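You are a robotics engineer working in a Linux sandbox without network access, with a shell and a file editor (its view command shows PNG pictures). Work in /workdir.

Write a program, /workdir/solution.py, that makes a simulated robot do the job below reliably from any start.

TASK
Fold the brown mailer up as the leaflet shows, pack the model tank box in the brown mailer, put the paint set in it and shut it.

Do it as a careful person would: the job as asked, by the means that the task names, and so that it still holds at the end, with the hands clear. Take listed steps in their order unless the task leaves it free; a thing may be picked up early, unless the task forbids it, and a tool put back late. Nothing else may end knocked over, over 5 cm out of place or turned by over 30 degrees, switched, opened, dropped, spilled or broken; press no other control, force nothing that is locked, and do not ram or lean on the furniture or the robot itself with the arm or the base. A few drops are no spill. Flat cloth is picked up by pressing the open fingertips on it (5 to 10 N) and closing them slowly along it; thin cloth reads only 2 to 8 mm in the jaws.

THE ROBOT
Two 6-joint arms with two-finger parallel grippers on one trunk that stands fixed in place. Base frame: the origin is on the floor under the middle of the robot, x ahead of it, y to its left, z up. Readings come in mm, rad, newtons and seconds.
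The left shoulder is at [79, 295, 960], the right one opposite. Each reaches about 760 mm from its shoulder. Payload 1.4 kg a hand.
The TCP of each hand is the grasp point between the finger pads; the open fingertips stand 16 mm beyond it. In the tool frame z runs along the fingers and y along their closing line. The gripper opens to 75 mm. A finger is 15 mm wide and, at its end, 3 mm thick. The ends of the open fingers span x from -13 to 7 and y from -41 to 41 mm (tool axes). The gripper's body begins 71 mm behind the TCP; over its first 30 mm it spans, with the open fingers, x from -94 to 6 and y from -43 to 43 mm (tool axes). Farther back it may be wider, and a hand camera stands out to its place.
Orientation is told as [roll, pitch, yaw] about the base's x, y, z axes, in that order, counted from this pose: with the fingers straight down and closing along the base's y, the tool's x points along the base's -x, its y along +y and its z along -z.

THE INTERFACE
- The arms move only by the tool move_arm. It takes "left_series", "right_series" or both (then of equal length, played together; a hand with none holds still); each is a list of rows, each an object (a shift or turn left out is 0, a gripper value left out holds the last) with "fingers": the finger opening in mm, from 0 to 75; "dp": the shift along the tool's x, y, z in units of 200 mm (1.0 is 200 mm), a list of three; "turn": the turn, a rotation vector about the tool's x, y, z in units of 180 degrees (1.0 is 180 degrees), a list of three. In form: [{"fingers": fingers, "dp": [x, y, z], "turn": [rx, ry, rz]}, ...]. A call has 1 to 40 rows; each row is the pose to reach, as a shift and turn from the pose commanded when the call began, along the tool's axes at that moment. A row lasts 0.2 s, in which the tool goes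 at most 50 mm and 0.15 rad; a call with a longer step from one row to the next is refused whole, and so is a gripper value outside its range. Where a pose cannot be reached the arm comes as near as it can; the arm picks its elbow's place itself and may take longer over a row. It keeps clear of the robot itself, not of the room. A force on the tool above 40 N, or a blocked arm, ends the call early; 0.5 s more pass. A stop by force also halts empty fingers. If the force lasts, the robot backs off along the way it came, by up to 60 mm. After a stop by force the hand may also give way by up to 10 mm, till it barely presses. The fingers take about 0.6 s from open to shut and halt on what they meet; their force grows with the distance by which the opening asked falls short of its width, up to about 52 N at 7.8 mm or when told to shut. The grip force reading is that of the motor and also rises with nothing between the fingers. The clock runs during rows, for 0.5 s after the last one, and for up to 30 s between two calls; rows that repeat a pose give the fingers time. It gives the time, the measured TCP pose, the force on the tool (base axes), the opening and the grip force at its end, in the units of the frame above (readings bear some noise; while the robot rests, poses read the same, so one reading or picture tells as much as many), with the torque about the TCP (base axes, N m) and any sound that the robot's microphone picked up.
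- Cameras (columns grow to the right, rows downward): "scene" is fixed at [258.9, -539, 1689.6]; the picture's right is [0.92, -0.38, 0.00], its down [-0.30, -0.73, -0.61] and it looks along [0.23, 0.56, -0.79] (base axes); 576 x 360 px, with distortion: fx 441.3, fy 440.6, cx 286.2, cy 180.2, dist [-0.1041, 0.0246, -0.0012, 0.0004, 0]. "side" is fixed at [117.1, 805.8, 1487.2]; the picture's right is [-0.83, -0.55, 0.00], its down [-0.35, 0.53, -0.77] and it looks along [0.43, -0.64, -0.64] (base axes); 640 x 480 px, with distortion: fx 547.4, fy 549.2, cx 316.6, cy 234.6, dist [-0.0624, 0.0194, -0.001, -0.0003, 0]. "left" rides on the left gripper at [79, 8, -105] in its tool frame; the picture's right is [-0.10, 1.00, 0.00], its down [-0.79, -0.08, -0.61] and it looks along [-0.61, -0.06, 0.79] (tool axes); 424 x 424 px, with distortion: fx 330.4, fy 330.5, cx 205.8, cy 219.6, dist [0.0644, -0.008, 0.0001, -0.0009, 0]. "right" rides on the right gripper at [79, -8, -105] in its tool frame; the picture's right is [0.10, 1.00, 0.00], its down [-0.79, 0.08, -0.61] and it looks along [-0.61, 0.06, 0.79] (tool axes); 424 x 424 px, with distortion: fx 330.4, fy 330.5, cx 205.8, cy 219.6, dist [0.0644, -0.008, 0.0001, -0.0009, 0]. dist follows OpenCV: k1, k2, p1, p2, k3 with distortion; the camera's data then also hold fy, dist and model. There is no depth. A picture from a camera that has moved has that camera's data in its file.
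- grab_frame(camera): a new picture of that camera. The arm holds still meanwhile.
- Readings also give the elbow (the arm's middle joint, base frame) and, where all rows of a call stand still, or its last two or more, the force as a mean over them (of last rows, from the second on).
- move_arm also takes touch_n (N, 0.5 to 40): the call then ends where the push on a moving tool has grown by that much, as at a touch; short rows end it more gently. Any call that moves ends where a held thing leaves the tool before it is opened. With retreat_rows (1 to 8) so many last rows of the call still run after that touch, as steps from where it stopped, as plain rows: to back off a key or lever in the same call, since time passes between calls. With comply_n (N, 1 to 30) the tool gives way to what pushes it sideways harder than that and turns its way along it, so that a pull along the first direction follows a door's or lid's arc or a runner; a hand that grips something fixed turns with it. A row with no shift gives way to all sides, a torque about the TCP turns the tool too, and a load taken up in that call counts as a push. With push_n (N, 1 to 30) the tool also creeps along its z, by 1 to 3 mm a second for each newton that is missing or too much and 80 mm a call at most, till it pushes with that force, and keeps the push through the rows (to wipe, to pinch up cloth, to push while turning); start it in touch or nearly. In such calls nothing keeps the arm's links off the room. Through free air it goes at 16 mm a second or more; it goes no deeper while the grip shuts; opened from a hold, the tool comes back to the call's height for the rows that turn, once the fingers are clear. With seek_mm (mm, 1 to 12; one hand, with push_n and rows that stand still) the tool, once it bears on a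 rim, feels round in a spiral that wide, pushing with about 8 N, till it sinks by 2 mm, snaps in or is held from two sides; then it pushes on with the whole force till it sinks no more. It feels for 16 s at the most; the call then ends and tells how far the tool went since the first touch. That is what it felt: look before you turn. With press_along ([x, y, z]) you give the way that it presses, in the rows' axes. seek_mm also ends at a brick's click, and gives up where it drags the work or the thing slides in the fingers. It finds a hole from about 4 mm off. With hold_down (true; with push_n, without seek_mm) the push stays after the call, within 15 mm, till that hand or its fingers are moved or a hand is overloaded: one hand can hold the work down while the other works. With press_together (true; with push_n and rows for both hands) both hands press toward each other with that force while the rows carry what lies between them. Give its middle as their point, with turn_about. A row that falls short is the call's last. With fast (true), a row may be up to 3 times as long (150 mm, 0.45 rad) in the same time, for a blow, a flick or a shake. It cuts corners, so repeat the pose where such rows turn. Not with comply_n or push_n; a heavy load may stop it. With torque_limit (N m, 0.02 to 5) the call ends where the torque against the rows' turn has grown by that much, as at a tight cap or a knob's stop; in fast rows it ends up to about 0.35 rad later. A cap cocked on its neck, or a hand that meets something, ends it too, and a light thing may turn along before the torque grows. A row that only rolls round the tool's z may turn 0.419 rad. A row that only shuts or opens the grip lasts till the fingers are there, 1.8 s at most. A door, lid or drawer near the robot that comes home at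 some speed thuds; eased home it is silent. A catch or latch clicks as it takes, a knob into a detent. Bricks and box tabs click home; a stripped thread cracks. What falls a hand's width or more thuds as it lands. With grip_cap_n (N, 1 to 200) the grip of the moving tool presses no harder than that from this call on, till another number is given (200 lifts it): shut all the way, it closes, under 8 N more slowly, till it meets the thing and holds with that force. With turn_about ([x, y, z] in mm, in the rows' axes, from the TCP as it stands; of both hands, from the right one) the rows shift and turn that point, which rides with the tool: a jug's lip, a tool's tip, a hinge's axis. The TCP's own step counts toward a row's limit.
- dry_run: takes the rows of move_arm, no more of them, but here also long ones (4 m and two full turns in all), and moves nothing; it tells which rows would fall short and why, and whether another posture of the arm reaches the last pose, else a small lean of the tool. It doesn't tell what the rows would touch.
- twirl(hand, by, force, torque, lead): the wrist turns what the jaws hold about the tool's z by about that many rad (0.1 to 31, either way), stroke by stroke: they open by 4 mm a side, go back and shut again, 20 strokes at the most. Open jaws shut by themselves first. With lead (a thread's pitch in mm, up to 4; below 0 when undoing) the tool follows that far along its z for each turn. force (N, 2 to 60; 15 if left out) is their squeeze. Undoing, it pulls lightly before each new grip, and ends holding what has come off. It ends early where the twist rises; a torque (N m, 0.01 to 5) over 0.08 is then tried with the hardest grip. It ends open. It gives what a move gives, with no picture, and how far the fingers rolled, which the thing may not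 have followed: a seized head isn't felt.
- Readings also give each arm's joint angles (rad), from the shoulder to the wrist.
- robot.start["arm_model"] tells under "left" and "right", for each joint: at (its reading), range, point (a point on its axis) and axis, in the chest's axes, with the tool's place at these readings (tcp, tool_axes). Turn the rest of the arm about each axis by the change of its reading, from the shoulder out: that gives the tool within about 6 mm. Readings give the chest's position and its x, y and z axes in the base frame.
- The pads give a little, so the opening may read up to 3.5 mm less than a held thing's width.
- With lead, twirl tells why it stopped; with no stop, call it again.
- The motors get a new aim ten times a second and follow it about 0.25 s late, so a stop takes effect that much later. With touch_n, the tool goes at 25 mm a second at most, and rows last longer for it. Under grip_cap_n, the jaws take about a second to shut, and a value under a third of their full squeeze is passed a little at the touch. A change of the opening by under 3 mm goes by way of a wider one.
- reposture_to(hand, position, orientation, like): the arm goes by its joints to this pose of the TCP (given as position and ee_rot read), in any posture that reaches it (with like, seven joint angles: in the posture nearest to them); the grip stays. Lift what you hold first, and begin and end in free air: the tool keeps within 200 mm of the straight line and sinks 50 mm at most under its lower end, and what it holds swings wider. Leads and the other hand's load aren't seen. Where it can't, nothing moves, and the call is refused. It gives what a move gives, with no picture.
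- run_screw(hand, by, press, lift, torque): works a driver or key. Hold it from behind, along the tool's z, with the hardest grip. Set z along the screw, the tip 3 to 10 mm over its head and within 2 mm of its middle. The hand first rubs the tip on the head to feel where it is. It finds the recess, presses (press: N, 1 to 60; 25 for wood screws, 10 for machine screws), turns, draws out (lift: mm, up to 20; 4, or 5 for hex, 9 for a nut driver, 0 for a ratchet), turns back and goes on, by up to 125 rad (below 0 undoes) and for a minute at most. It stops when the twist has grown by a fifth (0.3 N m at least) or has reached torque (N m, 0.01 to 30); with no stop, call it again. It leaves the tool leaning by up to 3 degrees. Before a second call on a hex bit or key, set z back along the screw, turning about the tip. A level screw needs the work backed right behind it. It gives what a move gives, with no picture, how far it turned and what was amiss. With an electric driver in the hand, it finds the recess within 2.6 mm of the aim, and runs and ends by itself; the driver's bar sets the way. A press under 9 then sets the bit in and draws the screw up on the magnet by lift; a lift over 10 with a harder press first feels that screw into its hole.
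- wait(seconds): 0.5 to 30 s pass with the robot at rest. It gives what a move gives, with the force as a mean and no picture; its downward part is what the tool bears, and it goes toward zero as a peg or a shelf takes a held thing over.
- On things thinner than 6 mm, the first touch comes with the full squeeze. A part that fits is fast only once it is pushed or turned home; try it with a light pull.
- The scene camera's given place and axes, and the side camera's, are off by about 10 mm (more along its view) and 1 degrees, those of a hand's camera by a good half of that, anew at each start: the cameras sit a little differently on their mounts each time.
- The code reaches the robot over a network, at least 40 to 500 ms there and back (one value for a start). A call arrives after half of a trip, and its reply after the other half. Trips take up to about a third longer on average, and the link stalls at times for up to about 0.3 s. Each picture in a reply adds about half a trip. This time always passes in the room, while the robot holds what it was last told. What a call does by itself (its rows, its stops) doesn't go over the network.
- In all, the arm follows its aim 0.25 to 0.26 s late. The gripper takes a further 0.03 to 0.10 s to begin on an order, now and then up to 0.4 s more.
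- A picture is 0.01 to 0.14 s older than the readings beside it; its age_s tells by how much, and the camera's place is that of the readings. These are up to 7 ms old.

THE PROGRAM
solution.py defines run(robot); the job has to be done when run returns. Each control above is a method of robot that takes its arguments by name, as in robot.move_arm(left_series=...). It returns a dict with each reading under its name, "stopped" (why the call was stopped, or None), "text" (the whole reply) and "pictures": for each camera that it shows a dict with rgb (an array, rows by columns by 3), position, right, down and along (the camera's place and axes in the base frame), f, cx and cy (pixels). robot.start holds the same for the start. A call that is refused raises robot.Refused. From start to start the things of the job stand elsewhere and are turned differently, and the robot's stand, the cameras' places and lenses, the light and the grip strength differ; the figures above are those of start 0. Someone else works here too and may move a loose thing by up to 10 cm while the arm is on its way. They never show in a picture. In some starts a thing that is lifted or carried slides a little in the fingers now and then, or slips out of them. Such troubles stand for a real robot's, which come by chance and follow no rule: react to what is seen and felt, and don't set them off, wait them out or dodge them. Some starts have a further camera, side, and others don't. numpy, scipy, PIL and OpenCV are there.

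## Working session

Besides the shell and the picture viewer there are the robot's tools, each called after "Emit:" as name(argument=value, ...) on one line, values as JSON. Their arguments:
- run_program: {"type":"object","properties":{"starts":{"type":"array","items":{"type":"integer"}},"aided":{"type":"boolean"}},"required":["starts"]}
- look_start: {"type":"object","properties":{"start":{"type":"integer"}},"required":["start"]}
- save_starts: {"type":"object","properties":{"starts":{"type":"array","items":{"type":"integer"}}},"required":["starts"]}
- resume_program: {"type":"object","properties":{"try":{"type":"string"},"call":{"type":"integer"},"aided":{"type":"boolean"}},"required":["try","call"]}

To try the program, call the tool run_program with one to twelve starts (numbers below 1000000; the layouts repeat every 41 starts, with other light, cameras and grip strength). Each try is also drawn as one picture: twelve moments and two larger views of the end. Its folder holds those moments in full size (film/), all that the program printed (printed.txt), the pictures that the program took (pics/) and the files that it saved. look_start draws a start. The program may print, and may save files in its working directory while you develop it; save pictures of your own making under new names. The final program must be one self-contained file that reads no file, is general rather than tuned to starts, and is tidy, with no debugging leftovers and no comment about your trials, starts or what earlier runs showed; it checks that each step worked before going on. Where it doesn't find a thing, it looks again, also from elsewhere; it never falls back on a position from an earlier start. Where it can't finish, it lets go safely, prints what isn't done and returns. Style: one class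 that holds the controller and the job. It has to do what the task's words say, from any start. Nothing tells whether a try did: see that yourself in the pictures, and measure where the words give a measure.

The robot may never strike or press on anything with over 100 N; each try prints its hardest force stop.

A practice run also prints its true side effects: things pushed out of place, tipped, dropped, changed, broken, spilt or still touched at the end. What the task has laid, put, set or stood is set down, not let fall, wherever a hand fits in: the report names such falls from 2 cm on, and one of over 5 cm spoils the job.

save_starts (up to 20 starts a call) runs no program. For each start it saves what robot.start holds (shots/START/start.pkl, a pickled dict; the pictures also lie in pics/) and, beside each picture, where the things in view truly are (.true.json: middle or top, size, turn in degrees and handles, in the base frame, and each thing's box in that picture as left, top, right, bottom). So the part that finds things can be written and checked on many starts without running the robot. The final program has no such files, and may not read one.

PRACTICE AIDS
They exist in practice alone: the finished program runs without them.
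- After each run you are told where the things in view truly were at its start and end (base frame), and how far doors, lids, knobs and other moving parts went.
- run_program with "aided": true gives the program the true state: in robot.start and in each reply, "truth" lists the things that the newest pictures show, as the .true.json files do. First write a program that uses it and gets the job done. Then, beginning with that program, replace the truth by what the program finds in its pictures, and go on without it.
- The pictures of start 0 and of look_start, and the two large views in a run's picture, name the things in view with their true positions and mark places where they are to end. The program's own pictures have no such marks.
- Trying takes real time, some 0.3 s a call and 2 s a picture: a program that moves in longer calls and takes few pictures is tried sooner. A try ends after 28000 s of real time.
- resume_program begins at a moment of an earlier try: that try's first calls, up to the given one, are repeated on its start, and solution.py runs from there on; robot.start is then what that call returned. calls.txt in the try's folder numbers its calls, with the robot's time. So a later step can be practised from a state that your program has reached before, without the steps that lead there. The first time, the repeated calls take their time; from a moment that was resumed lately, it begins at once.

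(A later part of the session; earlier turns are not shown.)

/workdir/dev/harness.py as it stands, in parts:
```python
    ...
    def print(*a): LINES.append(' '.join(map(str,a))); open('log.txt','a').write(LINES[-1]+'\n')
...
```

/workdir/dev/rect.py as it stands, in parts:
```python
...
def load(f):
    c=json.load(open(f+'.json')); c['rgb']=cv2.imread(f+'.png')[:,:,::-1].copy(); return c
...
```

```bash
cd /workdir; for r in runs/06[4567]_*; do echo "## $r"; grep -i "wing\|lw=\|rw=" $r/log.txt | cut -c1-150 | tail -8; done 2>/dev/null | head -120
```

```text
## runs/064_start20
## runs/064_start32
## runs/064_start6
## runs/065_start6
## runs/066_start44
## runs/066_start53
## runs/066_start56
## runs/066_start6
## runs/066_start61
## runs/067_start102
[332 t618] shut_lid:1157.3 r(20,18,158) m(-0,8,1) F(-2,4,3) g61.7/0 lid=15 tuck=83 lw=90
[334 t620] shut_lid:1157.4 r(20,7,141) m(0,7,1) F(1,-0,5) g62.1/0 lid=24 tuck=93 lw=93
[342 t625] shut_lid:1157.8 r(18,-12,95) m(-3,6,7) F(-2,1,5) g40.5/2 lid=48 rw=88
[344 t626] shut_lid:1157.9 r(18,-13,82) m(-2,7,7) F(-1,-1,7) g44.9/5 lid=57 lw=95
[348 t629] shut_lid:1159.2 r(19,-32,79) m(-2,10,1) F(4,-2,6) g62.3/1 front=87 lid=72 tuck=101 lw=89 x=372 yaw=-99
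[356 t636] after lid=91 lfe=90 lbe=90 lo=90 lt=88 li=92 lw=89 rfe=89 ro=90 rt=86 ri=93 rw=89 x=372 y=31 yaw=-99
[365 t645] pressed lid=91 lfe=89 lbe=90 lo=90 lt=88 li=92 lw=89 rfe=89 ro=90 rt=86 ri=93 rw=89 x=372 y=31 yaw=-99
[372 t651] end front=87 back=91 lid=91 tuck=88 lt=88 lw=89 rfe=89 rbe=90 ro=90 rt=86 ri=93 rw=89 x=372 y=31 yaw=-99
## runs/067_start43
[334 t566] LOOK wings rt=84 ri=95 x=369 y=-77 yaw=-101
[345 t587] LOOK wings rw=86
== checkpoint wingr call 349
[399 t649] LOOK shut li=86 lw=63 rw=68 x=351 y=-68 yaw=-119
[400 t649] after front=90 lfe=89 lbe=90 lo=90 lt=94 li=86 lw=63 rbe=90 ro=90 rt=84 ri=96 rw=68 x=351 y=-68 yaw=-119
[404 t654] press_lid:1173.3 r(11,3,109) m(6,29,41) F(11,-1,34) g1.0/54 front=91 lid=8 rw=172 x=371 y=17 yaw=-126
    front(d); wing(d); back(d); sides(d); wings(d); shut(d)
[407 t654] at trouble front=91 back=91 lid=8 lfe=90 lo=90 lt=94 li=85 rfe=90 rbe=90 rt=84 ri=96 rw=172 x=372 y=17 yaw=-126
## runs/067_start47
[103 t172] LOOK wing front=90
[115 t196]  front=67 rw=28 x=361 y=-32
[125 t220] LOOK wing back=36 x=359 yaw=-103
[139 t262] LOOK back lbe=-24 rbe=-24 rw=2
    front(d); wing(d); back(d); sides(d); wings(d); shut(d)
## runs/067_start51
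    front(d); wing(d); back(d); sides(d); wings(d); shut(d)
    d.swing_front(h,d.site(-100 if h=='right' else -92,358,60)); d.look('right'); d.park('left','right'); d.save('front')
  File "solution.py", line 800, in swing_front
## runs/067_start73
[310 t551] LOOK wings back=85 lw=89 x=377 y=-16 yaw=-84
== checkpoint wingl call 314
[328 t576] LOOK wings x=379 y=-14 yaw=-100
[337 t597] LOOK wings rw=89
== checkpoint wingr call 342
[392 t658] after lfe=89 lbe=90 lo=90 lt=85 li=94 lw=89 rfe=89 rbe=90 ro=90 rt=82 ri=97 rw=89 x=360 y=-18 yaw=-107
[401 t667] pressed lfe=89 lbe=90 lo=90 lt=85 li=94 lw=89 rfe=89 rbe=90 ro=90 rt=82 ri=97 rw=89 x=360 y=-18 yaw=-107
[408 t672] end front=87 back=91 lid=91 tuck=88 lt=85 lw=89 rfe=89 rbe=90 ro=90 rt=82 ri=97 rw=89 x=361 y=-22 yaw=-108
## runs/067_start85
== checkpoint wingr call 337
[366 t638] shut_lid:1157.4 r(20,11,143) m(-0,10,2) F(-3,4,2) g62.2/0 lid=20 tuck=96 lw=90
[372 t642] shut_lid:1157.7 r(19,-6,107) m(-2,7,8) F(-2,2,4) g39.3/2 lid=36 tuck=129 rw=87
[378 t646] shut_lid:1159.1 r(18,-28,79) m(-2,4,-1) F(1,0,4) g48.4/3 lid=67 tuck=109 lw=88 x=384
[380 t648] shut_lid:1159.2 r(23,-45,69) m(3,-3,-9) F(0,-1,4) g62.1/0 lid=86 tuck=93 rw=89 x=376 y=-74 yaw=-106
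[388 t653] after lid=91 lfe=89 lbe=90 lo=90 lt=85 li=94 lw=89 rfe=89 ro=90 rt=82 ri=97 rw=89 x=376 y=-74 yaw=-106
[397 t662] pressed lid=91 lfe=89 lbe=90 lo=90 lt=85 li=94 lw=89 rfe=89 ro=90 rt=82 ri=97 rw=89 x=376 y=-74 yaw=-106
[404 t667] end front=89 back=91 lid=91 tuck=88 lt=85 lw=89 rfe=89 rbe=90 ro=90 rt=82 ri=97 rw=89 x=376 y=-74 yaw=-106
## runs/067_start94
[326 t579] shut_lid:1157.4 r(22,9,142) m(1,9,2) F(-1,4,3) g61.8/0 lid=21 tuck=95 lw=94
[332 t582] shut_lid:1157.7 r(20,-5,107) m(-1,7,7) F(-3,2,5) g39.3/1 lid=37 tuck=129 rw=88
[334 t584] shut_lid:1157.8 r(20,-11,96) m(-0,8,8) F(-1,1,4) g41.0/2 lid=46 lw=97
[340 t587] shut_lid:1159.2 r(19,-33,75) m(-1,9,-3) F(-1,1,3) g62.5/2 lid=78 tuck=73 lw=106 x=374 yaw=-101
[342 t588] shut_lid:1159.3 r(19,-33,69) m(-2,10,-1) F(1,2,10) g62.6/1 lid=84 tuck=58 lw=89 rw=89
[348 t593] after lid=81 lfe=89 lbe=90 lo=90 lt=85 li=94 lw=89 rfe=89 ro=90 rt=84 ri=95 rw=89 x=374 y=-12 yaw=-101
[357 t603] pressed lid=81 lfe=90 lbe=90 lo=90 lt=85 li=94 lw=89 rfe=90 ro=90 rt=84 ri=95 rw=89 x=374 y=-12 yaw=-101
[364 t609] end front=91 back=91 lid=52 tuck=58 lt=85 lw=88 rfe=90 rbe=90 ro=90 rt=84 ri=95 rw=88 x=374 y=-14 yaw=-100
## runs/067_start97
[318 t583] LOOK wings rw=88
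== checkpoint wingr call 323
[352 t632] shut_lid:1157.3 r(21,14,156) m(0,4,-0) F(-2,4,2) g62.0/0 lid=15 tuck=82 lw=88
[361 t638] shut_lid:1157.7 r(17,6,113) m(-3,19,13) F(-1,3,5) g40.4/2 lid=22 tuck=135 lw=91 x=375
[365 t641] shut_lid:1157.9 r(19,-20,78) m(-1,1,3) F(0,-0,3) g39.8/3 lid=65 tuck=126 lw=88
[378 t651] after lid=91 lfe=89 lbe=90 lo=90 lt=85 li=94 lw=89 rfe=89 ro=90 rt=86 ri=94 rw=89 x=356 y=-58 yaw=-103
[387 t659] pressed lid=91 lfe=89 lbe=90 lo=90 lt=85 li=94 lw=89 rfe=89 ro=90 rt=86 ri=94 rw=89 x=356 y=-58 yaw=-103
[395 t666] end front=89 back=91 lid=91 tuck=88 lt=85 lw=89 rfe=89 rbe=90 ro=90 rt=86 ri=94 rw=89 x=356 y=-58 yaw=-103
```

View /workdir/runs/068_start88/film.png

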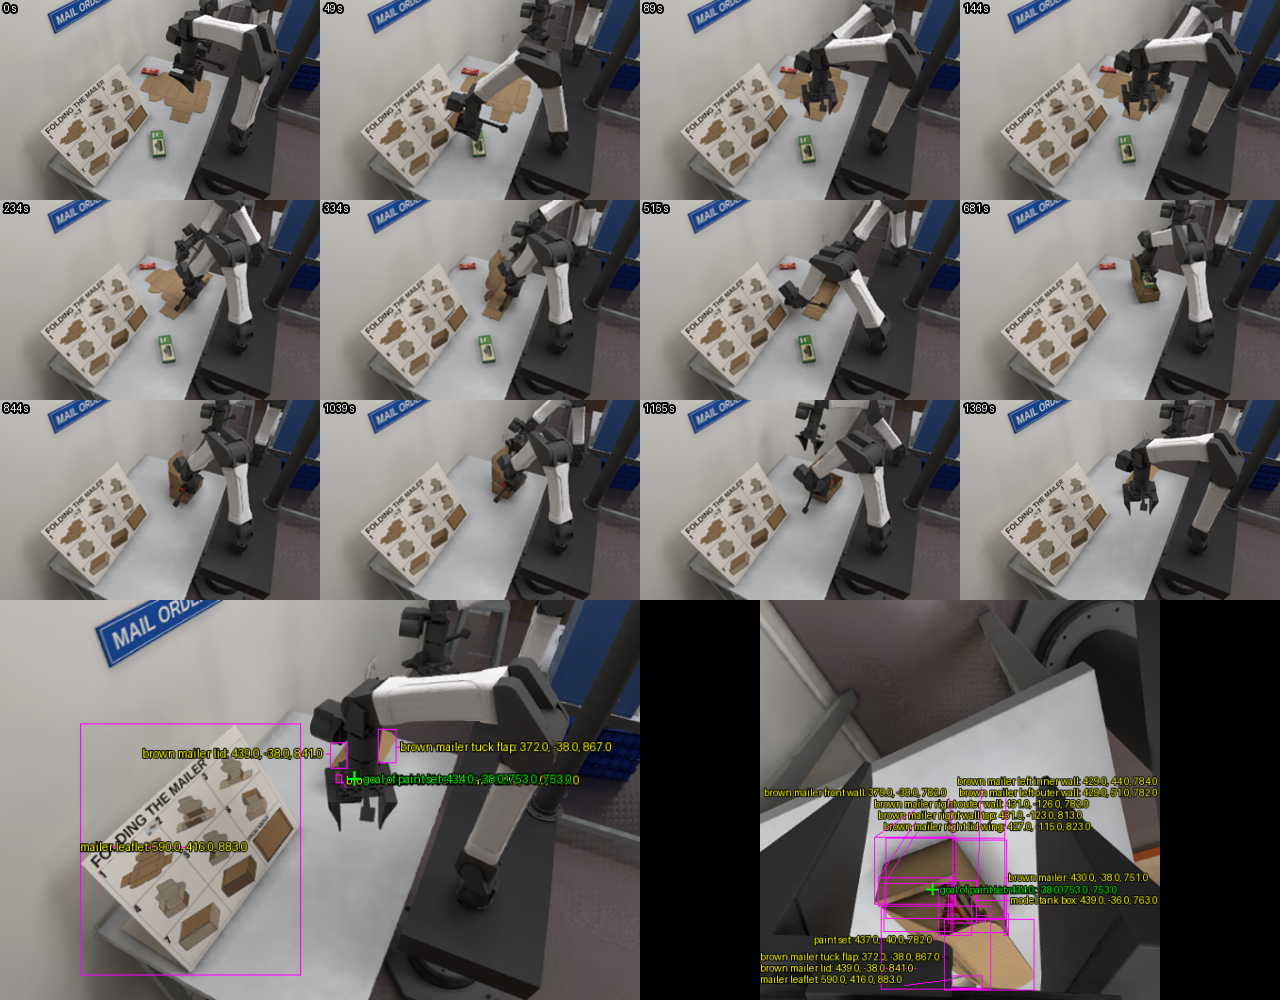

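```bash
cd /workdir; sed -n '/def fold_wing/,/def hold_side/p' runs/067_start73/solution.py; sed -n '/^def wings/,/^def shut/p' runs/067_start73/solution.py;  for r in runs/066_start{6,44,53,56,61} runs/067_*; do echo "## $r"; grep "fold_wing\|LOOK wings" $r/log.txt | cut -c1-150 | head -24; done 2>/dev/null | head -90
```

```text
    def fold_wing(self, hand):
        """One fingertip sweeps the lid's wing round from behind, the other one backs the lid, and they pinch it flat."""
        base, name, lid = self.side(hand), hand + " wing", self.fold("lid")
        start, rotation = self.fold(name), self.tilted(0, 62)

        def sweeping(degrees, force=0, lean=0, clear=0, shift=(0, 0, 0)):
            point, onward = self.outside(hand, name, 121, 168, clear + 3 * max(0, polar(degrees)[0]), {name: degrees, "lid": lid + lean})
            return self.spot(base, point + shift, rotation, 54, (-2, 27, 15.3), force * onward)

        def backing(u, gap, force=0):
            return self.spot(base, self.outside(hand, "lid", u, 166, 1, {})[0], rotation, gap, (-2, -gap / 2, 15.3), -force * U)

        self.travel(**{hand: sweeping(start, clear=14, shift=(25, 0, 15))})
        self.move(pace=12, **{hand: sweeping(start, clear=14)})
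        self.settle(hand)
        sweep = [(10, 0.7, 5), (25, 1.5, 11), (45, 1.8, 11), (65, 2.2, 8), (85, 2.6, 2)]
        self.move(pace=10, **{hand: [sweeping(start)] + [sweeping(*row) for row in sweep if row[0] > start + 5]})
        self.move(pace=8, rest=1, **{hand: [backing(62, 48, 3), backing(45, 44, 3), backing(32, 40, 1.5)]})
        self.move(cap=16, rest=5, **{hand: backing(32, 0)})
        self.move(pace=10, cap=200, **{hand: [backing(32, 25), backing(40, 50), backing(60, 62), backing(110, 62)]})
        self.expect(name, 92, 10)

    def hold_side(self, hand):
def wings(d):
    for h in ('left','right'):
        d.hold_front(OTHER[h]); d.carry_to(OTHER[h],d.site(-90-8*SIDE[h],378,65)); d.look(h)
        for k in range(2):
            d.fold_wing(h); d.look(h)
            if d.fold(h+' wing')>85: break
        d.drop_front(OTHER[h]); d.park(OTHER[h]); d.save('wing'+h[0])
def shut(d):
## runs/066_start6
## runs/066_start44
## runs/066_start53
## runs/066_start56
## runs/066_start61
## runs/067_start102
[265 t499] LOOK wings x=377 yaw=-82
[275 t521] LOOK wings lw=86
[293 t547] LOOK wings y=32 yaw=-97
[301 t568] LOOK wings rw=86
## runs/067_start43
[294 t501] LOOK wings x=372 y=-80 yaw=-85
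[305 t522] LOOK wings lw=79
[316 t541] LOOK wings back=85 y=-87
[334 t566] LOOK wings rt=84 ri=95 x=369 y=-77 yaw=-101
[345 t587] LOOK wings rw=86
## runs/067_start47
## runs/067_start51
## runs/067_start73
[288 t506] LOOK wings x=384 y=-14 yaw=-84
[300 t529] LOOK wings front=91 lw=16 x=371 yaw=-82
[310 t551] LOOK wings back=85 lw=89 x=377 y=-16 yaw=-84
[328 t576] LOOK wings x=379 y=-14 yaw=-100
[337 t597] LOOK wings rw=89
## runs/067_start85
[294 t519] LOOK wings x=388 yaw=-85
[303 t541] LOOK wings lw=87 x=386
[322 t567] LOOK wings y=-71 yaw=-100
[332 t589] LOOK wings rw=86
## runs/067_start94
[252 t461] LOOK wings x=377 y=-16 yaw=-83
[261 t482] LOOK wings lw=87
[279 t506] LOOK wings y=-12 yaw=-99
[290 t529] LOOK wings rw=86
## runs/067_start97
[273 t500] LOOK wings y=-55 yaw=-85
[281 t520] LOOK wings lw=86
[298 t545] LOOK wings x=377 yaw=-101
[308 t566] LOOK wings rw=84
[318 t583] LOOK wings rw=88
```

```bash
cd /workdir; f(){ grep -v "head pan\|reposture\|left the tool" runs/068_start$1/log.txt | sed -n "$2" | cut -c1-190 | head -$3; }; echo 41; f 41 '/== make room/,/== lay/p' 20;  f 41 '/== raise the front/,$p' 60; echo 55; f 55 '/== make room/,/== lay/p' 30;
```

```text
41
== make room 21
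[23] find_thing l model r1.1 at [387. 385.] e[-11.   1.   0.] 1 tilt0
== lay the blank out 24
== raise the front wall 304
[312 t496] raise_fron r q52 front=11
[320 t509] raise_fron r q42 front=23
[322 t512] raise_fron r q63 front=23
[343 t548] raise_fron r q68 front=65
== raise the back wall 344
[358 t569] raise_back r q57
[371 t591] raise_back l q46 front=92/66
[381 t614] raise_back r q28 e(-1,-2,2) front=91/66 back=35 lid=28
[381 t614] raise_back r q-14 e(-28,5,6) front=99/66 back=80/36 lid=-6
  search [370. -25.]
[385 t624] raise_back r q-3 e(-18,0,2) front=88/66 back=22/36 lid=17/1
[385 t624] raise_back r q64 back=36 lid=1
[399 t670] raise_back r q72 back=83 lid=3
== close the right side 399
[414 t692] close_side r q67
[422 t718] fold_ear r q69 back=79 rbe=54
[429 t740] fold_ear r q68 back=70 rbe=88
[437 t759] fold_ear r q66 back=70 rfe=87
[441 t778] close_side r q67 back=84
  TXT 453 heard: click
[458 t813] close_side r q66 ro=88 rt=81 ri=96
[470 t831] close_side r q80 ro=88 rt=83/88 ri=96/91
== close the left side 470
[482 t848] close_side l q67
[489 t874] fold_ear l q69 lbe=55
[497 t895] fold_ear l q68 lbe=87/90
[505 t913] fold_ear l q68 lfe=88
  TXT 516 heard: click
[521 t947] close_side l q65 lo=88 lt=84 li=96
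[533 t964] close_side l q71 lo=88 lt=85 li=96/92
== pack the model tank box 533
[550 t989] pack l q77 e(2,-4,1)
[552] find_thing l model r0.6 at [389. 384.] e[-9.  0.  0.] 1 tilt0
[562] in hand [-0.4  0.  -0.9] -0.0 model r0.4 at [386. 384.] e[-9.  2. -0.] 1 tilt1
[564] in hand [-1.  -0.  -0.3] -0.0 model r0.5 at [386. -26.] e[ 0. -2. -1.] 1 tilt1
[572 t1026] pack l q67 e(1,-4,1)
[574] lies_inside l model r1.9 at [387. -25.] e[ 3. -1.  0.] 1 tilt0
== pack the paint set 574
[592 t1059] pack r q71
[594] find_thing r paint r0.7 at [729. -62.] e[-16.   6.   0.] 1 tilt0
  pull paint [ 613. -117.]
  TXT 597 stopped in row 3 (right hand): the arm was blocked (hand on something outside); the commanded pose is now the measured one
Could not pack the paint set yet: a move was cut short: stopped in row 3 (right hand): the arm was blocked (hand on something outside); the commanded pose is now the measured one
  in pack:1657 pull_thing:1831 pull_thing:1297 land:250 l(178,-285,173) m(0,-1,-1) F(-0,-0,0) g74.6/0 r(-198,282,22) m(0,0,0) F(-2,2,0) g0.0/36
[599 t1076]   truth front=89 back=83 lfe=89 lbe=89 lo=90 lt=87 li=92 rbe=89 ri=93 rw=2 x=390 y=-32 yaw=-133
[609 t1092] script r q72
[628 t1120] pack r q72
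[630] find_thing r paint r0.7 at [743. -58.] e[-2. 10.  0.] 1 tilt0
  pull paint [ 622. -115.]
  TXT 635 stopped in row 3 (right hand): the arm was blocked (hand on something outside); the commanded pose is now the measured one
Could not pack the paint set yet: a move was cut short: stopped in row 3 (right hand): the arm was blocked (hand on something outside); the commanded pose is now the measured one
  in pack:1657 pull_thing:1831 pull_thing:1297 land:250 l(188,-281,173) m(0,-1,-2) F(1,-0,0) g74.6/0 r(-214,295,21) m(0,0,0) F(-4,3,-1) g0.0/37
[637 t1137]   truth front=90 back=83 lfe=89 lbe=90 lo=90 lt=87 li=92 rbe=89 rw=2 x=383 y=-36 yaw=-133
[647 t1154] script r q73
[665 t1181] pack r q73
[667] find_thing r paint r0.5 at [734. -59.] e[-9.  9.  0.] 3 tilt0
  pull paint [ 617. -116.]
[675] find_thing r paint r0.5 at [741. -57.] e[-2. 12.  0.] 2 tilt0
[678] find_thing r paint r0.5 at [745. -56.] e[ 2. 13.  0.] 2 tilt0
55
== make room 21
== lay the blank out 21
```

```bash
cd /workdir; f(){ grep -v "head pan\|reposture\|left the tool\|While letting" runs/068_start$1/log.txt | sed -n "$2" | cut -c1-200 | head -$3; }; echo 41; f 41 '/^\[678\]/,$p' 24; echo 55; f 55 '/== pack the model/,$p' 22; echo 54; f 54 '/== raise the back/,$p' 12; echo 57; f 57 '1,$p' 12; echo 71;  f 71 '/== raise the back/,/== close the r/p' 22; f 71 '/== pack the paint/,$p' 14
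```

```text
41
[678] find_thing r paint r0.5 at [745. -56.] e[ 2. 13.  0.] 2 tilt0
  pull paint [ 623. -114.]
  TXT 683 stopped in row 3 (right hand): the arm was blocked (hand on something outside); the commanded pose is now the measured one
Could not pack the paint set yet: a move was cut short: stopped in row 3 (right hand): the arm was blocked (hand on something outside); the commanded pose is now the measured one
  in pack:1657 pull_thing:1831 pull_thing:1297 land:250 l(186,-285,173) m(0,-1,-2) F(1,0,0) g74.6/0 r(-219,289,21) m(0,0,0) F(-4,3,-2) g0.0/39
[685 t1222]   truth front=90 back=83 lfe=89 lbe=90 lo=90 lt=87 li=92 rbe=89 rw=2 x=384 y=-39 yaw=-133
[695 t1238] script r q73
[714 t1266] pack r q73
[716] find_thing r paint r0.5 at [743. -56.] e[ 2. 14.  0.] 2 tilt0
  pull paint [ 622. -114.]
  TXT 721 stopped in row 3 (right hand): the arm was blocked (hand on something outside); the commanded pose is now the measured one
Could not pack the paint set yet: a move was cut short: stopped in row 3 (right hand): the arm was blocked (hand on something outside); the commanded pose is now the measured one
  in pack:1657 pull_thing:1831 pull_thing:1297 land:250 l(188,-284,173) m(0,-1,-2) F(0,1,0) g74.6/0 r(-216,289,21) m(0,0,0) F(-3,2,-0) g0.0/39
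[723 t1285]   truth front=89 back=83 lfe=89 lbe=90 lo=90 lt=87 li=92 rbe=89 rw=2 x=384 y=-38 yaw=-133
Not done: pack the paint set; fold the left wing; fold the right wing; shut the lid.
[731 t1298] end front=89 back=83 lfe=89 lo=90 lt=87 rfe=89 rbe=89 ro=90 rt=87 ri=93 rw=2 x=384 y=-38 yaw=-133
55
== pack the model tank box 442
[459 t852] pack l q79 e(4,-3,-2)
[461] find_thing l model r0.7 at [654. 293.] e[15. -9.  0.] -2 tilt0
  pull model [583. 329.]
  TXT 466 stopped in row 3 (left hand): the arm was blocked (hand on something outside); the commanded pose is now the measured one
Could not pack the model tank box yet: a move was cut short: stopped in row 3 (left hand): the arm was blocked (hand on something outside); the commanded pose is now the measured one
  in pack:1657 pull_thing:1831 pull_thing:1297 land:250 l(70,367,28) m(0,0,0) F(-0,1,-0) g0.2/40 r(121,-307,174) m(-0,-1,-1) F(0,-0,-1) g75.0/0
[468 t869]   truth front=89 back=86 lbe=89 rfe=89 ro=90 rt=86 ri=94 rw=2 x=430 y=12 yaw=-45
[478 t887] script l q80 e(3,-4,-2)
[497 t915] pack l q78 e(4,-2,-2)
[499] find_thing l model r0.3 at [653. 295.] e[14. -8.  0.] -2 tilt0
  pull model [583. 330.]
  TXT 504 stopped in row 3 (left hand): the arm was blocked (hand on something outside); the commanded pose is now the measured one
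Could not pack the model tank box yet: a move was cut short: stopped in row 3 (left hand): the arm was blocked (hand on something outside); the commanded pose is now the measured one
  in pack:1657 pull_thing:1831 pull_thing:1297 land:250 l(72,367,30) m(0,0,0) F(-0,1,0) g0.1/38 r(121,-306,174) m(-0,-1,-1) F(0,-0,-0) g75.0/0
[506 t932]   truth front=90 back=86 lbe=89 rfe=89 ro=90 rt=86 ri=94 rw=2 x=430 y=11 yaw=-45
[516 t949] script l q80 e(3,-3,-2)
[535 t977] pack l q78 e(3,-2,-2)
[537] find_thing l model r0.4 at [652. 294.] e[12. -9.  0.] -2 tilt0
  pull model [582. 329.]
[546] find_thing l model r3.2 at [653. 296.] e[14. -8.  0.] 0 tilt0
[548] find_thing l model r0.3 at [652. 294.] e[13. -9.  0.] -3 tilt0
54
== raise the back wall 207
[221 t380] raise_back r q56
[233 t404] raise_back l q49 front=90/66
[243 t427] raise_back r q45 back=35 lid=37
Could not raise the back wall yet: the right hand cannot reach [ 537. -298.  838.]
  in raise_back:1583 press_back:1034 travel:442 route:396 l(162,-2,6) m(1,-2,-1) F(-0,-1,11) g74.6/0 r(123,-26,111) m(2,-2,1) F(1,-0,1) g74.8/0
[248 t436]   truth front=66 x=396 y=-93 yaw=-103
[257 t450] script r q58 front=66 back=29/35 lid=15/1 rw=1
Could not raise the back wall yet: the right hand cannot reach [ 544. -298.  825.]
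  in raise_back:1583 press_back:1034 travel:442 route:396 l(162,-2,6) m(1,-2,-2) F(0,1,10) g74.5/0 r(228,-53,174) m(1,1,-1) F(1,-1,-0) g74.8/0
[263 t462]   truth front=66 back=35 x=396 y=-94 yaw=-103
[272 t475] script r q52 front=65 back=35 lid=29/1 rw=23/2
57
== find the mailer 0
  search [385.  85.]
edge 162.5 box [385.  85.] -99.0 bias [-2. 12.]
[20 t35] survey s q58 e(-7,-15,-0)
[20 t35] survey s q49 e(-7,-15,0)
edge 172.5 box [377.8  70.3] -100.0 bias [-9.2 -2.7]
== make room 21
  TXT 22 left hand out of reach, approached as far as the arm can: row 9 (row 9: the arm would meet the robot's body; short by 11.0 mm and 0.122 rad)
Could not make room yet: a move was cut short: a pose was out of reach
  in make_room:1506 find_thing:1254 view:1236 travel:450 l(195,-180,123) m(0,0,0) F(0,2,1) g75.1/0 r(379,-14,176) m(1,-1,2) F(-0,-1,-1) g74.9/0
[24 t48]   truth x=387 y=73 yaw=-100
  TXT 32 left hand out of reach, approached as far as the arm can: row 9 (row 9: the arm would meet the robot's body; short by 10.0 mm and 0.122 rad)
71
== raise the back wall 214
[227 t364] raise_back r q65
[239 t385] raise_back l q44 front=94/66
[249 t407] raise_back r q29 front=87/66 back=36 lid=40
[249 t407] raise_back r q-14 e(-13,4,2) front=81/66 back=17/36 lid=-0
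  search [370.  25.]
[253 t418] raise_back r q-14 e(-28,-1,1) front=99/66 back=11/36 lid=6/1
[253 t418] raise_back r q38 front=72/66 back=31/36 lid=5/1
  search [370.  25.]
[257 t429] raise_back r q36 front=94/66 back=35 lid=25
[257 t429] raise_back r q-16 e(-17,14,1) front=86/66 back=91/36 lid=4
Could not raise the back wall yet: the mailer is not to be seen
  in raise_back:1578 look:1211 l(64,-13,40) m(-1,1,2) F(-0,0,-2) g52.0/0 r(118,-21,109) m(-2,-1,-1) F(4,-2,0) g74.8/0
[259 t429]   truth front=66 back=36 x=370 y=26 yaw=-99
[269 t449] script r q61 front=65 back=36 lid=26/1 rw=9/2
[284 t491] raise_back r q75 back=83 lid=3
== close the right side 284
== pack the paint set 456
[471 t872] pack r q69
[473] find_thing r paint r0.5 at [ 637. -157.] e[3. 3. 0.] 1 tilt0
  pull paint [ 519. -157.]
[480] find_thing r paint r0.3 at [ 527. -157.] e[4. 3. 0.] 1 tilt0
Could not pack the paint set yet: the right hand finds no clear way
  in pack:1661 pick:1309 travel:442 route:437 l(161,-227,172) m(-1,-1,-3) F(-1,-0,1) g75.0/0 r(143,173,114) m(1,-1,-1) F(-0,0,-1) g75.3/0
[482 t890]   truth back=83 lfe=89 lt=86 rfe=89 rbe=90 ro=90 rt=87 ri=92 rw=2 x=395 y=32 yaw=-127
[490 t904] script r q71
[494] lies_inside r paint rinf
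[511 t935] pack r q72 e(1,5,1)
[513] find_thing r paint r0.3 at [ 526. -158.] e[2. 2. 0.] 1 tilt0
Could not pack the paint set yet: the right hand finds no clear way
  in pack:1661 pick:1309 travel:442 route:437 l(165,-229,171) m(-1,-2,-4) F(-1,-0,-0) g75.0/0 r(130,183,116) m(1,2,1) F(1,-0,1) g75.0/0
```

```bash
cd /workdir; f(){ grep -v "head pan\|reposture\|left the tool\|While letting" runs/068_start$1/log.txt | sed -n "$2" | cut -c1-200 | head -$3; }; echo 64; f 64 '/== raise the back/,$p' 70; grep -l "head pan" runs/068*/log.txt; cat dev/common.py | head -20; python - <<'E'
import pickle
L=pickle.load(open('/workdir/dev/lay.pkl','rb')); print(type(L)); 
k=list(L)[0] if isinstance(L,dict) else 0; print(L[k])
print(pickle.load(open('/workdir/dev/edges.pkl','rb')))
E
```

```text
64
== raise the back wall 168
[182 t283] raise_back r q64
[192 t302] raise_back l q43 front=92/66
[202 t324] raise_back r q50 back=35 lid=41
[216 t365] raise_back r q52 back=45/84 lid=41/1
[230 t404] raise_back r q50 back=61/88 lid=41/-0 lbe=-15/-30 rbe=-21/-29
[244 t442] raise_back r q48 e(-0,0,2) back=60/88 lid=43/0 lbe=-15/-33 rbe=-20/-30
Could not raise the back wall yet: the back wall does not stay up
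  in raise_back:1586 l(160,-0,38) m(-1,-1,0) F(0,0,-1) g74.8/0 r(69,6,114) m(2,-1,-1) F(2,-3,0) g74.9/0
[246 t442]   truth back=88 lbe=-33 rbe=-30 x=361 y=-112 yaw=-107
[257 t461] script r q66 front=58 back=74/88 lid=21/0 rbe=-20/-30 rw=10/1
[272 t504] raise_back r q57 back=79/87 lid=18/-0 lbe=-15/-35 rbe=-21/-31
[286 t540] raise_back r q64 back=87 lid=1 lbe=-18/-35
== close the right side 286
[302 t563] close_side r q65 lbe=-19/-35
[310 t590] fold_ear r q71 back=86 lbe=-18/-35 rbe=54
Could not close the right side yet: the right hand finds no clear way
  in close_side:1609 fold_ear:1599 look:1207 travel:442 route:437 l(36,-52,8) m(-1,2,2) F(-2,0,6) g2.1/50 r(133,19,39) m(1,0,2) F(-1,2,-3) g0.0/37
[318 t605]   truth front=89 back=81 lbe=-35 rbe=88 x=373 y=-122 yaw=-96
[328 t623] script r q81 e(-2,3,2) front=66 back=83 rfe=1 rbe=87 ro=0 rt=-0 ri=-0
[343 t647] close_side r q66 e(-4,4,2) lbe=-22/-34
[351 t664] fold_ear r q66 e(-2,4,2) back=83 lbe=-21/-34 rfe=81/87
[355 t684] close_side r q64 e(0,4,1) back=91 lbe=-21/-34 rfe=80/87
  TXT 366 heard: click
[371 t718] close_side r q62 ro=88 rt=83 ri=97
[383 t736] close_side r q78 e(-1,4,2) ro=87 rt=82/89 ri=96/91
== close the left side 383
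[396 t754] close_side l q71
[404 t780] fold_ear l q74 lbe=54
[412 t801] fold_ear l q73 lbe=87/90
[420 t819] fold_ear l q73 e(-4,-2,1) lfe=87
  TXT 431 heard: click
  TXT 431 stopped in row 6 (left hand): the force on the tool passed its limit at 40 N (the readings are from after the stop); the commanded pose is now the measured one
Could not close the left side yet: a move was cut short: stopped in row 6 (left hand): the force on the tool passed its limit at 40 N (the readings are from after the stop); the commanded pose is now 
  in close_side:1616 roll_side:1153 l(85,-3,8) m(0,0,0) F(-0,1,-1) g9.3/9 r(30,-50,28) m(2,2,-1) F(0,0,-0) g2.0/50
[433 t844]   truth front=90 back=87 lfe=90 lbe=90 lo=90 lt=83 li=98 rfe=89 rbe=89 ro=90 rt=88 ri=92 x=370 y=-128 yaw=-97
[446 t864] script l q72 lfe=81/89 lbe=78/89 lo=88 lt=85 li=97
[462 t888] close_side l q65 lfe=81/89
[473 t911] close_side l q67 lo=89 lt=84 li=97
[481 t922] close_side l q67 lo=88 lt=87/95 li=97/84
[492 t947] close_side l q66 lo=88 lt=86/92 li=97/88
[499 t958] close_side l q67 lo=88 lt=87/94 li=97/85
[510 t982] close_side l q67 lo=88 lt=86/92 li=97/88
[518 t994] close_side l q66 lo=88 lt=87/94 li=97/85
Could not close the left side yet: the left side does not latch
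  in close_side:1625 l(118,-21,109) m(-2,-1,-1) F(2,-4,-1) g74.9/0 r(34,-52,27) m(5,-1,-2) F(-1,0,2) g2.3/50
[520 t994]   truth front=90 lfe=89 lbe=89 lo=90 lt=94 li=85 rfe=89 rbe=89 ro=90 rt=88 ri=92 x=370 y=-122 yaw=-97
[530 t1010] script l q73 lfe=82/89 lbe=78/89 lo=88 lt=86/94 li=96/85
[544 t1032] close_side l q61 lfe=81/89 lbe=78/89
[555 t1055] close_side l q65 lo=88 lt=86/91 li=97/88
[563 t1067] close_side l q65 lo=89 lt=87/95 li=97/85
[574 t1092] close_side l q65 lo=88 lt=86/92 li=97/88
[580 t1102] close_side l q68 lo=88 lt=86/94 li=97/85
[591 t1126] close_side l q67 lo=89 lt=86/91 li=97/88
[599 t1138] close_side l q67 lo=89 lt=86/92 li=97/87
Could not close the left side yet: the left side does not latch
  in close_side:1625 l(122,-19,108) m(2,1,-2) F(2,-3,-0) g74.7/0 r(36,-52,27) m(4,-2,-2) F(0,0,1) g2.3/50
[601 t1138]   truth front=90 lfe=89 lbe=89 lo=90 lt=92 li=87 rfe=89 rbe=89 ro=90 rt=87 ri=92 x=369 y=-119 yaw=-97
[611 t1155] script l q71 lfe=82/89 lbe=78/89 lo=88 lt=87/92 li=97/87
[625 t1177] close_side l q59 lfe=82/89 lbe=78/89
[636 t1200] close_side l q66 lo=88 lt=86/90 li=97/89
[644 t1212] close_side l q65 lo=89 lt=86/90 li=97/89
[655 t1236] close_side l q64 lo=89 lt=85/88 li=97/91
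[663 t1248] close_side l q67 lo=88 lt=87/95 li=97/84
[674 t1272] close_side l q65 lo=89 lt=86/91 li=97/88
[682 t1284] close_side l q67 lo=89 lt=86/93 li=97/87
Could not close the left side yet: the left side does not latch
  in close_side:1625 l(119,-20,112) m(-0,0,2) F(3,-3,1) g74.5/0 r(36,-52,26) m(6,0,-2) F(0,-0,1) g2.3/50
[684 t1284]   truth front=90 lfe=89 lbe=90 lo=90 lt=93 li=87 rfe=89 rbe=89 ro=90 rt=87 ri=92 x=371 y=-121 yaw=-97
Not done: close the left side; pack the model tank box; pack the paint set; fold the left wing; fold the right wing; shut the lid.
runs/068_start64/log.txt
import os
CFG=eval(os.environ.get('CFG','(359,-21,-83,180,(369,354,121),(631,-86,11))'))
<class 'dict'>
({'name': 'brown mailer', 'centre': [451.0, -37.0, 751.0], 'size': [176.0, 103.0, 3.0], 'yaw': -124.0, 'tilt': 0, 'foot_top_z': [750.0, 753.0], 'box': [-15, 139, 74, 241]}, {'name': 'mailer leaflet', 'centre': [661.0, 434.0, 883.0], 'size': [420.0, 193.0, 265.0], 'yaw': -89.0, 'tilt': 0, 'foot_top_z': [750.0, 1015.0], 'box': [226, 221, 428, 374]}, {'name': 'model tank box', 'centre': [397.0, 373.0, 760.0], 'size': [125.0, 54.0, 21.0], 'yaw': -110.0, 'tilt': 0, 'foot_top_z': [750.0, 771.0], 'box': [305, 27, 429, 133]}, {'name': 'paint set', 'centre': [744.0, -78.0, 758.0], 'size': [100.0, 44.0, 17.0], 'yaw': 180.0, 'tilt': 0, 'foot_top_z': [750.0, 767.0]})
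{0: (np.float64(277.5), np.int64(-250)), 1: (np.float64(277.5), np.int64(-300)), 2: (np.float64(232.5), np.int64(-275)), 3: (np.float64(232.5), np.int64(-350)), 4: (np.float64(230.0), np.int64(-350)), 5: (np.float64(227.5), np.int64(-355)), 6: (np.float64(180.0), np.int64(-250)), 7: (np.float64(280.0), np.int64(-200)), 8: (np.float64(175.0), np.int64(-215)), 9: (np.float64(327.5), np.int64(-200)), 10: (np.float64(185.0), np.int64(-315)), 11: (np.float64(232.5), np.int64(-205)), 12: (np.float64(235.0), np.int64(-300)), 13: (np.float64(332.5), np.int64(-365)), 14: (np.float64(327.5), np.int64(-250)), 15: (np.float64(282.5), np.int64(-300)), 16: (np.float64(192.5), np.int64(-350)), 17: (np.float64(227.5), np.int64(-225)), 18: (np.float64(230.0), np.int64(-200)), 19: (np.float64(177.5), np.int64(-350)), 20: (np.float64(227.5), np.int64(-250)), 21: (np.float64(227.5), np.int64(-190)), 22: (np.float64(280.0), np.int64(-300)), 23: (np.float64(232.5), np.int64(-400)), 24: (np.float64(280.0), np.int64(-250)), 25: (np.float64(195.0), np.int64(-410)), 26: (np.float64(182.5), np.int64(-250)), 27: (np.float64(180.0), np.int64(-355)), 28: (np.float64(195.0), np.int64(-115)), 29: (np.float64(332.5), np.int64(-310)), 30: (np.float64(185.0), np.int64(-250)), 31: (np.float64(280.0), np.int64(-200)), 32: (np.float64(217.5), np.int64(-330)), 33: (np.float64(187.5), np.int64(-175)), 34: (np.float64(280.0), np.int64(-430)), 35: (np.float64(157.5), np.int64(-350)), 36: (np.float64(282.5), np.int64(-350)), 37: (np.float64(227.5), np.int64(-300)), 38: (np.float64(182.5), np.int64(-350)), 39: (np.float64(280.0), np.int64(-255)), 40: (np.float64(197.5), np.int64(-360))}
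```

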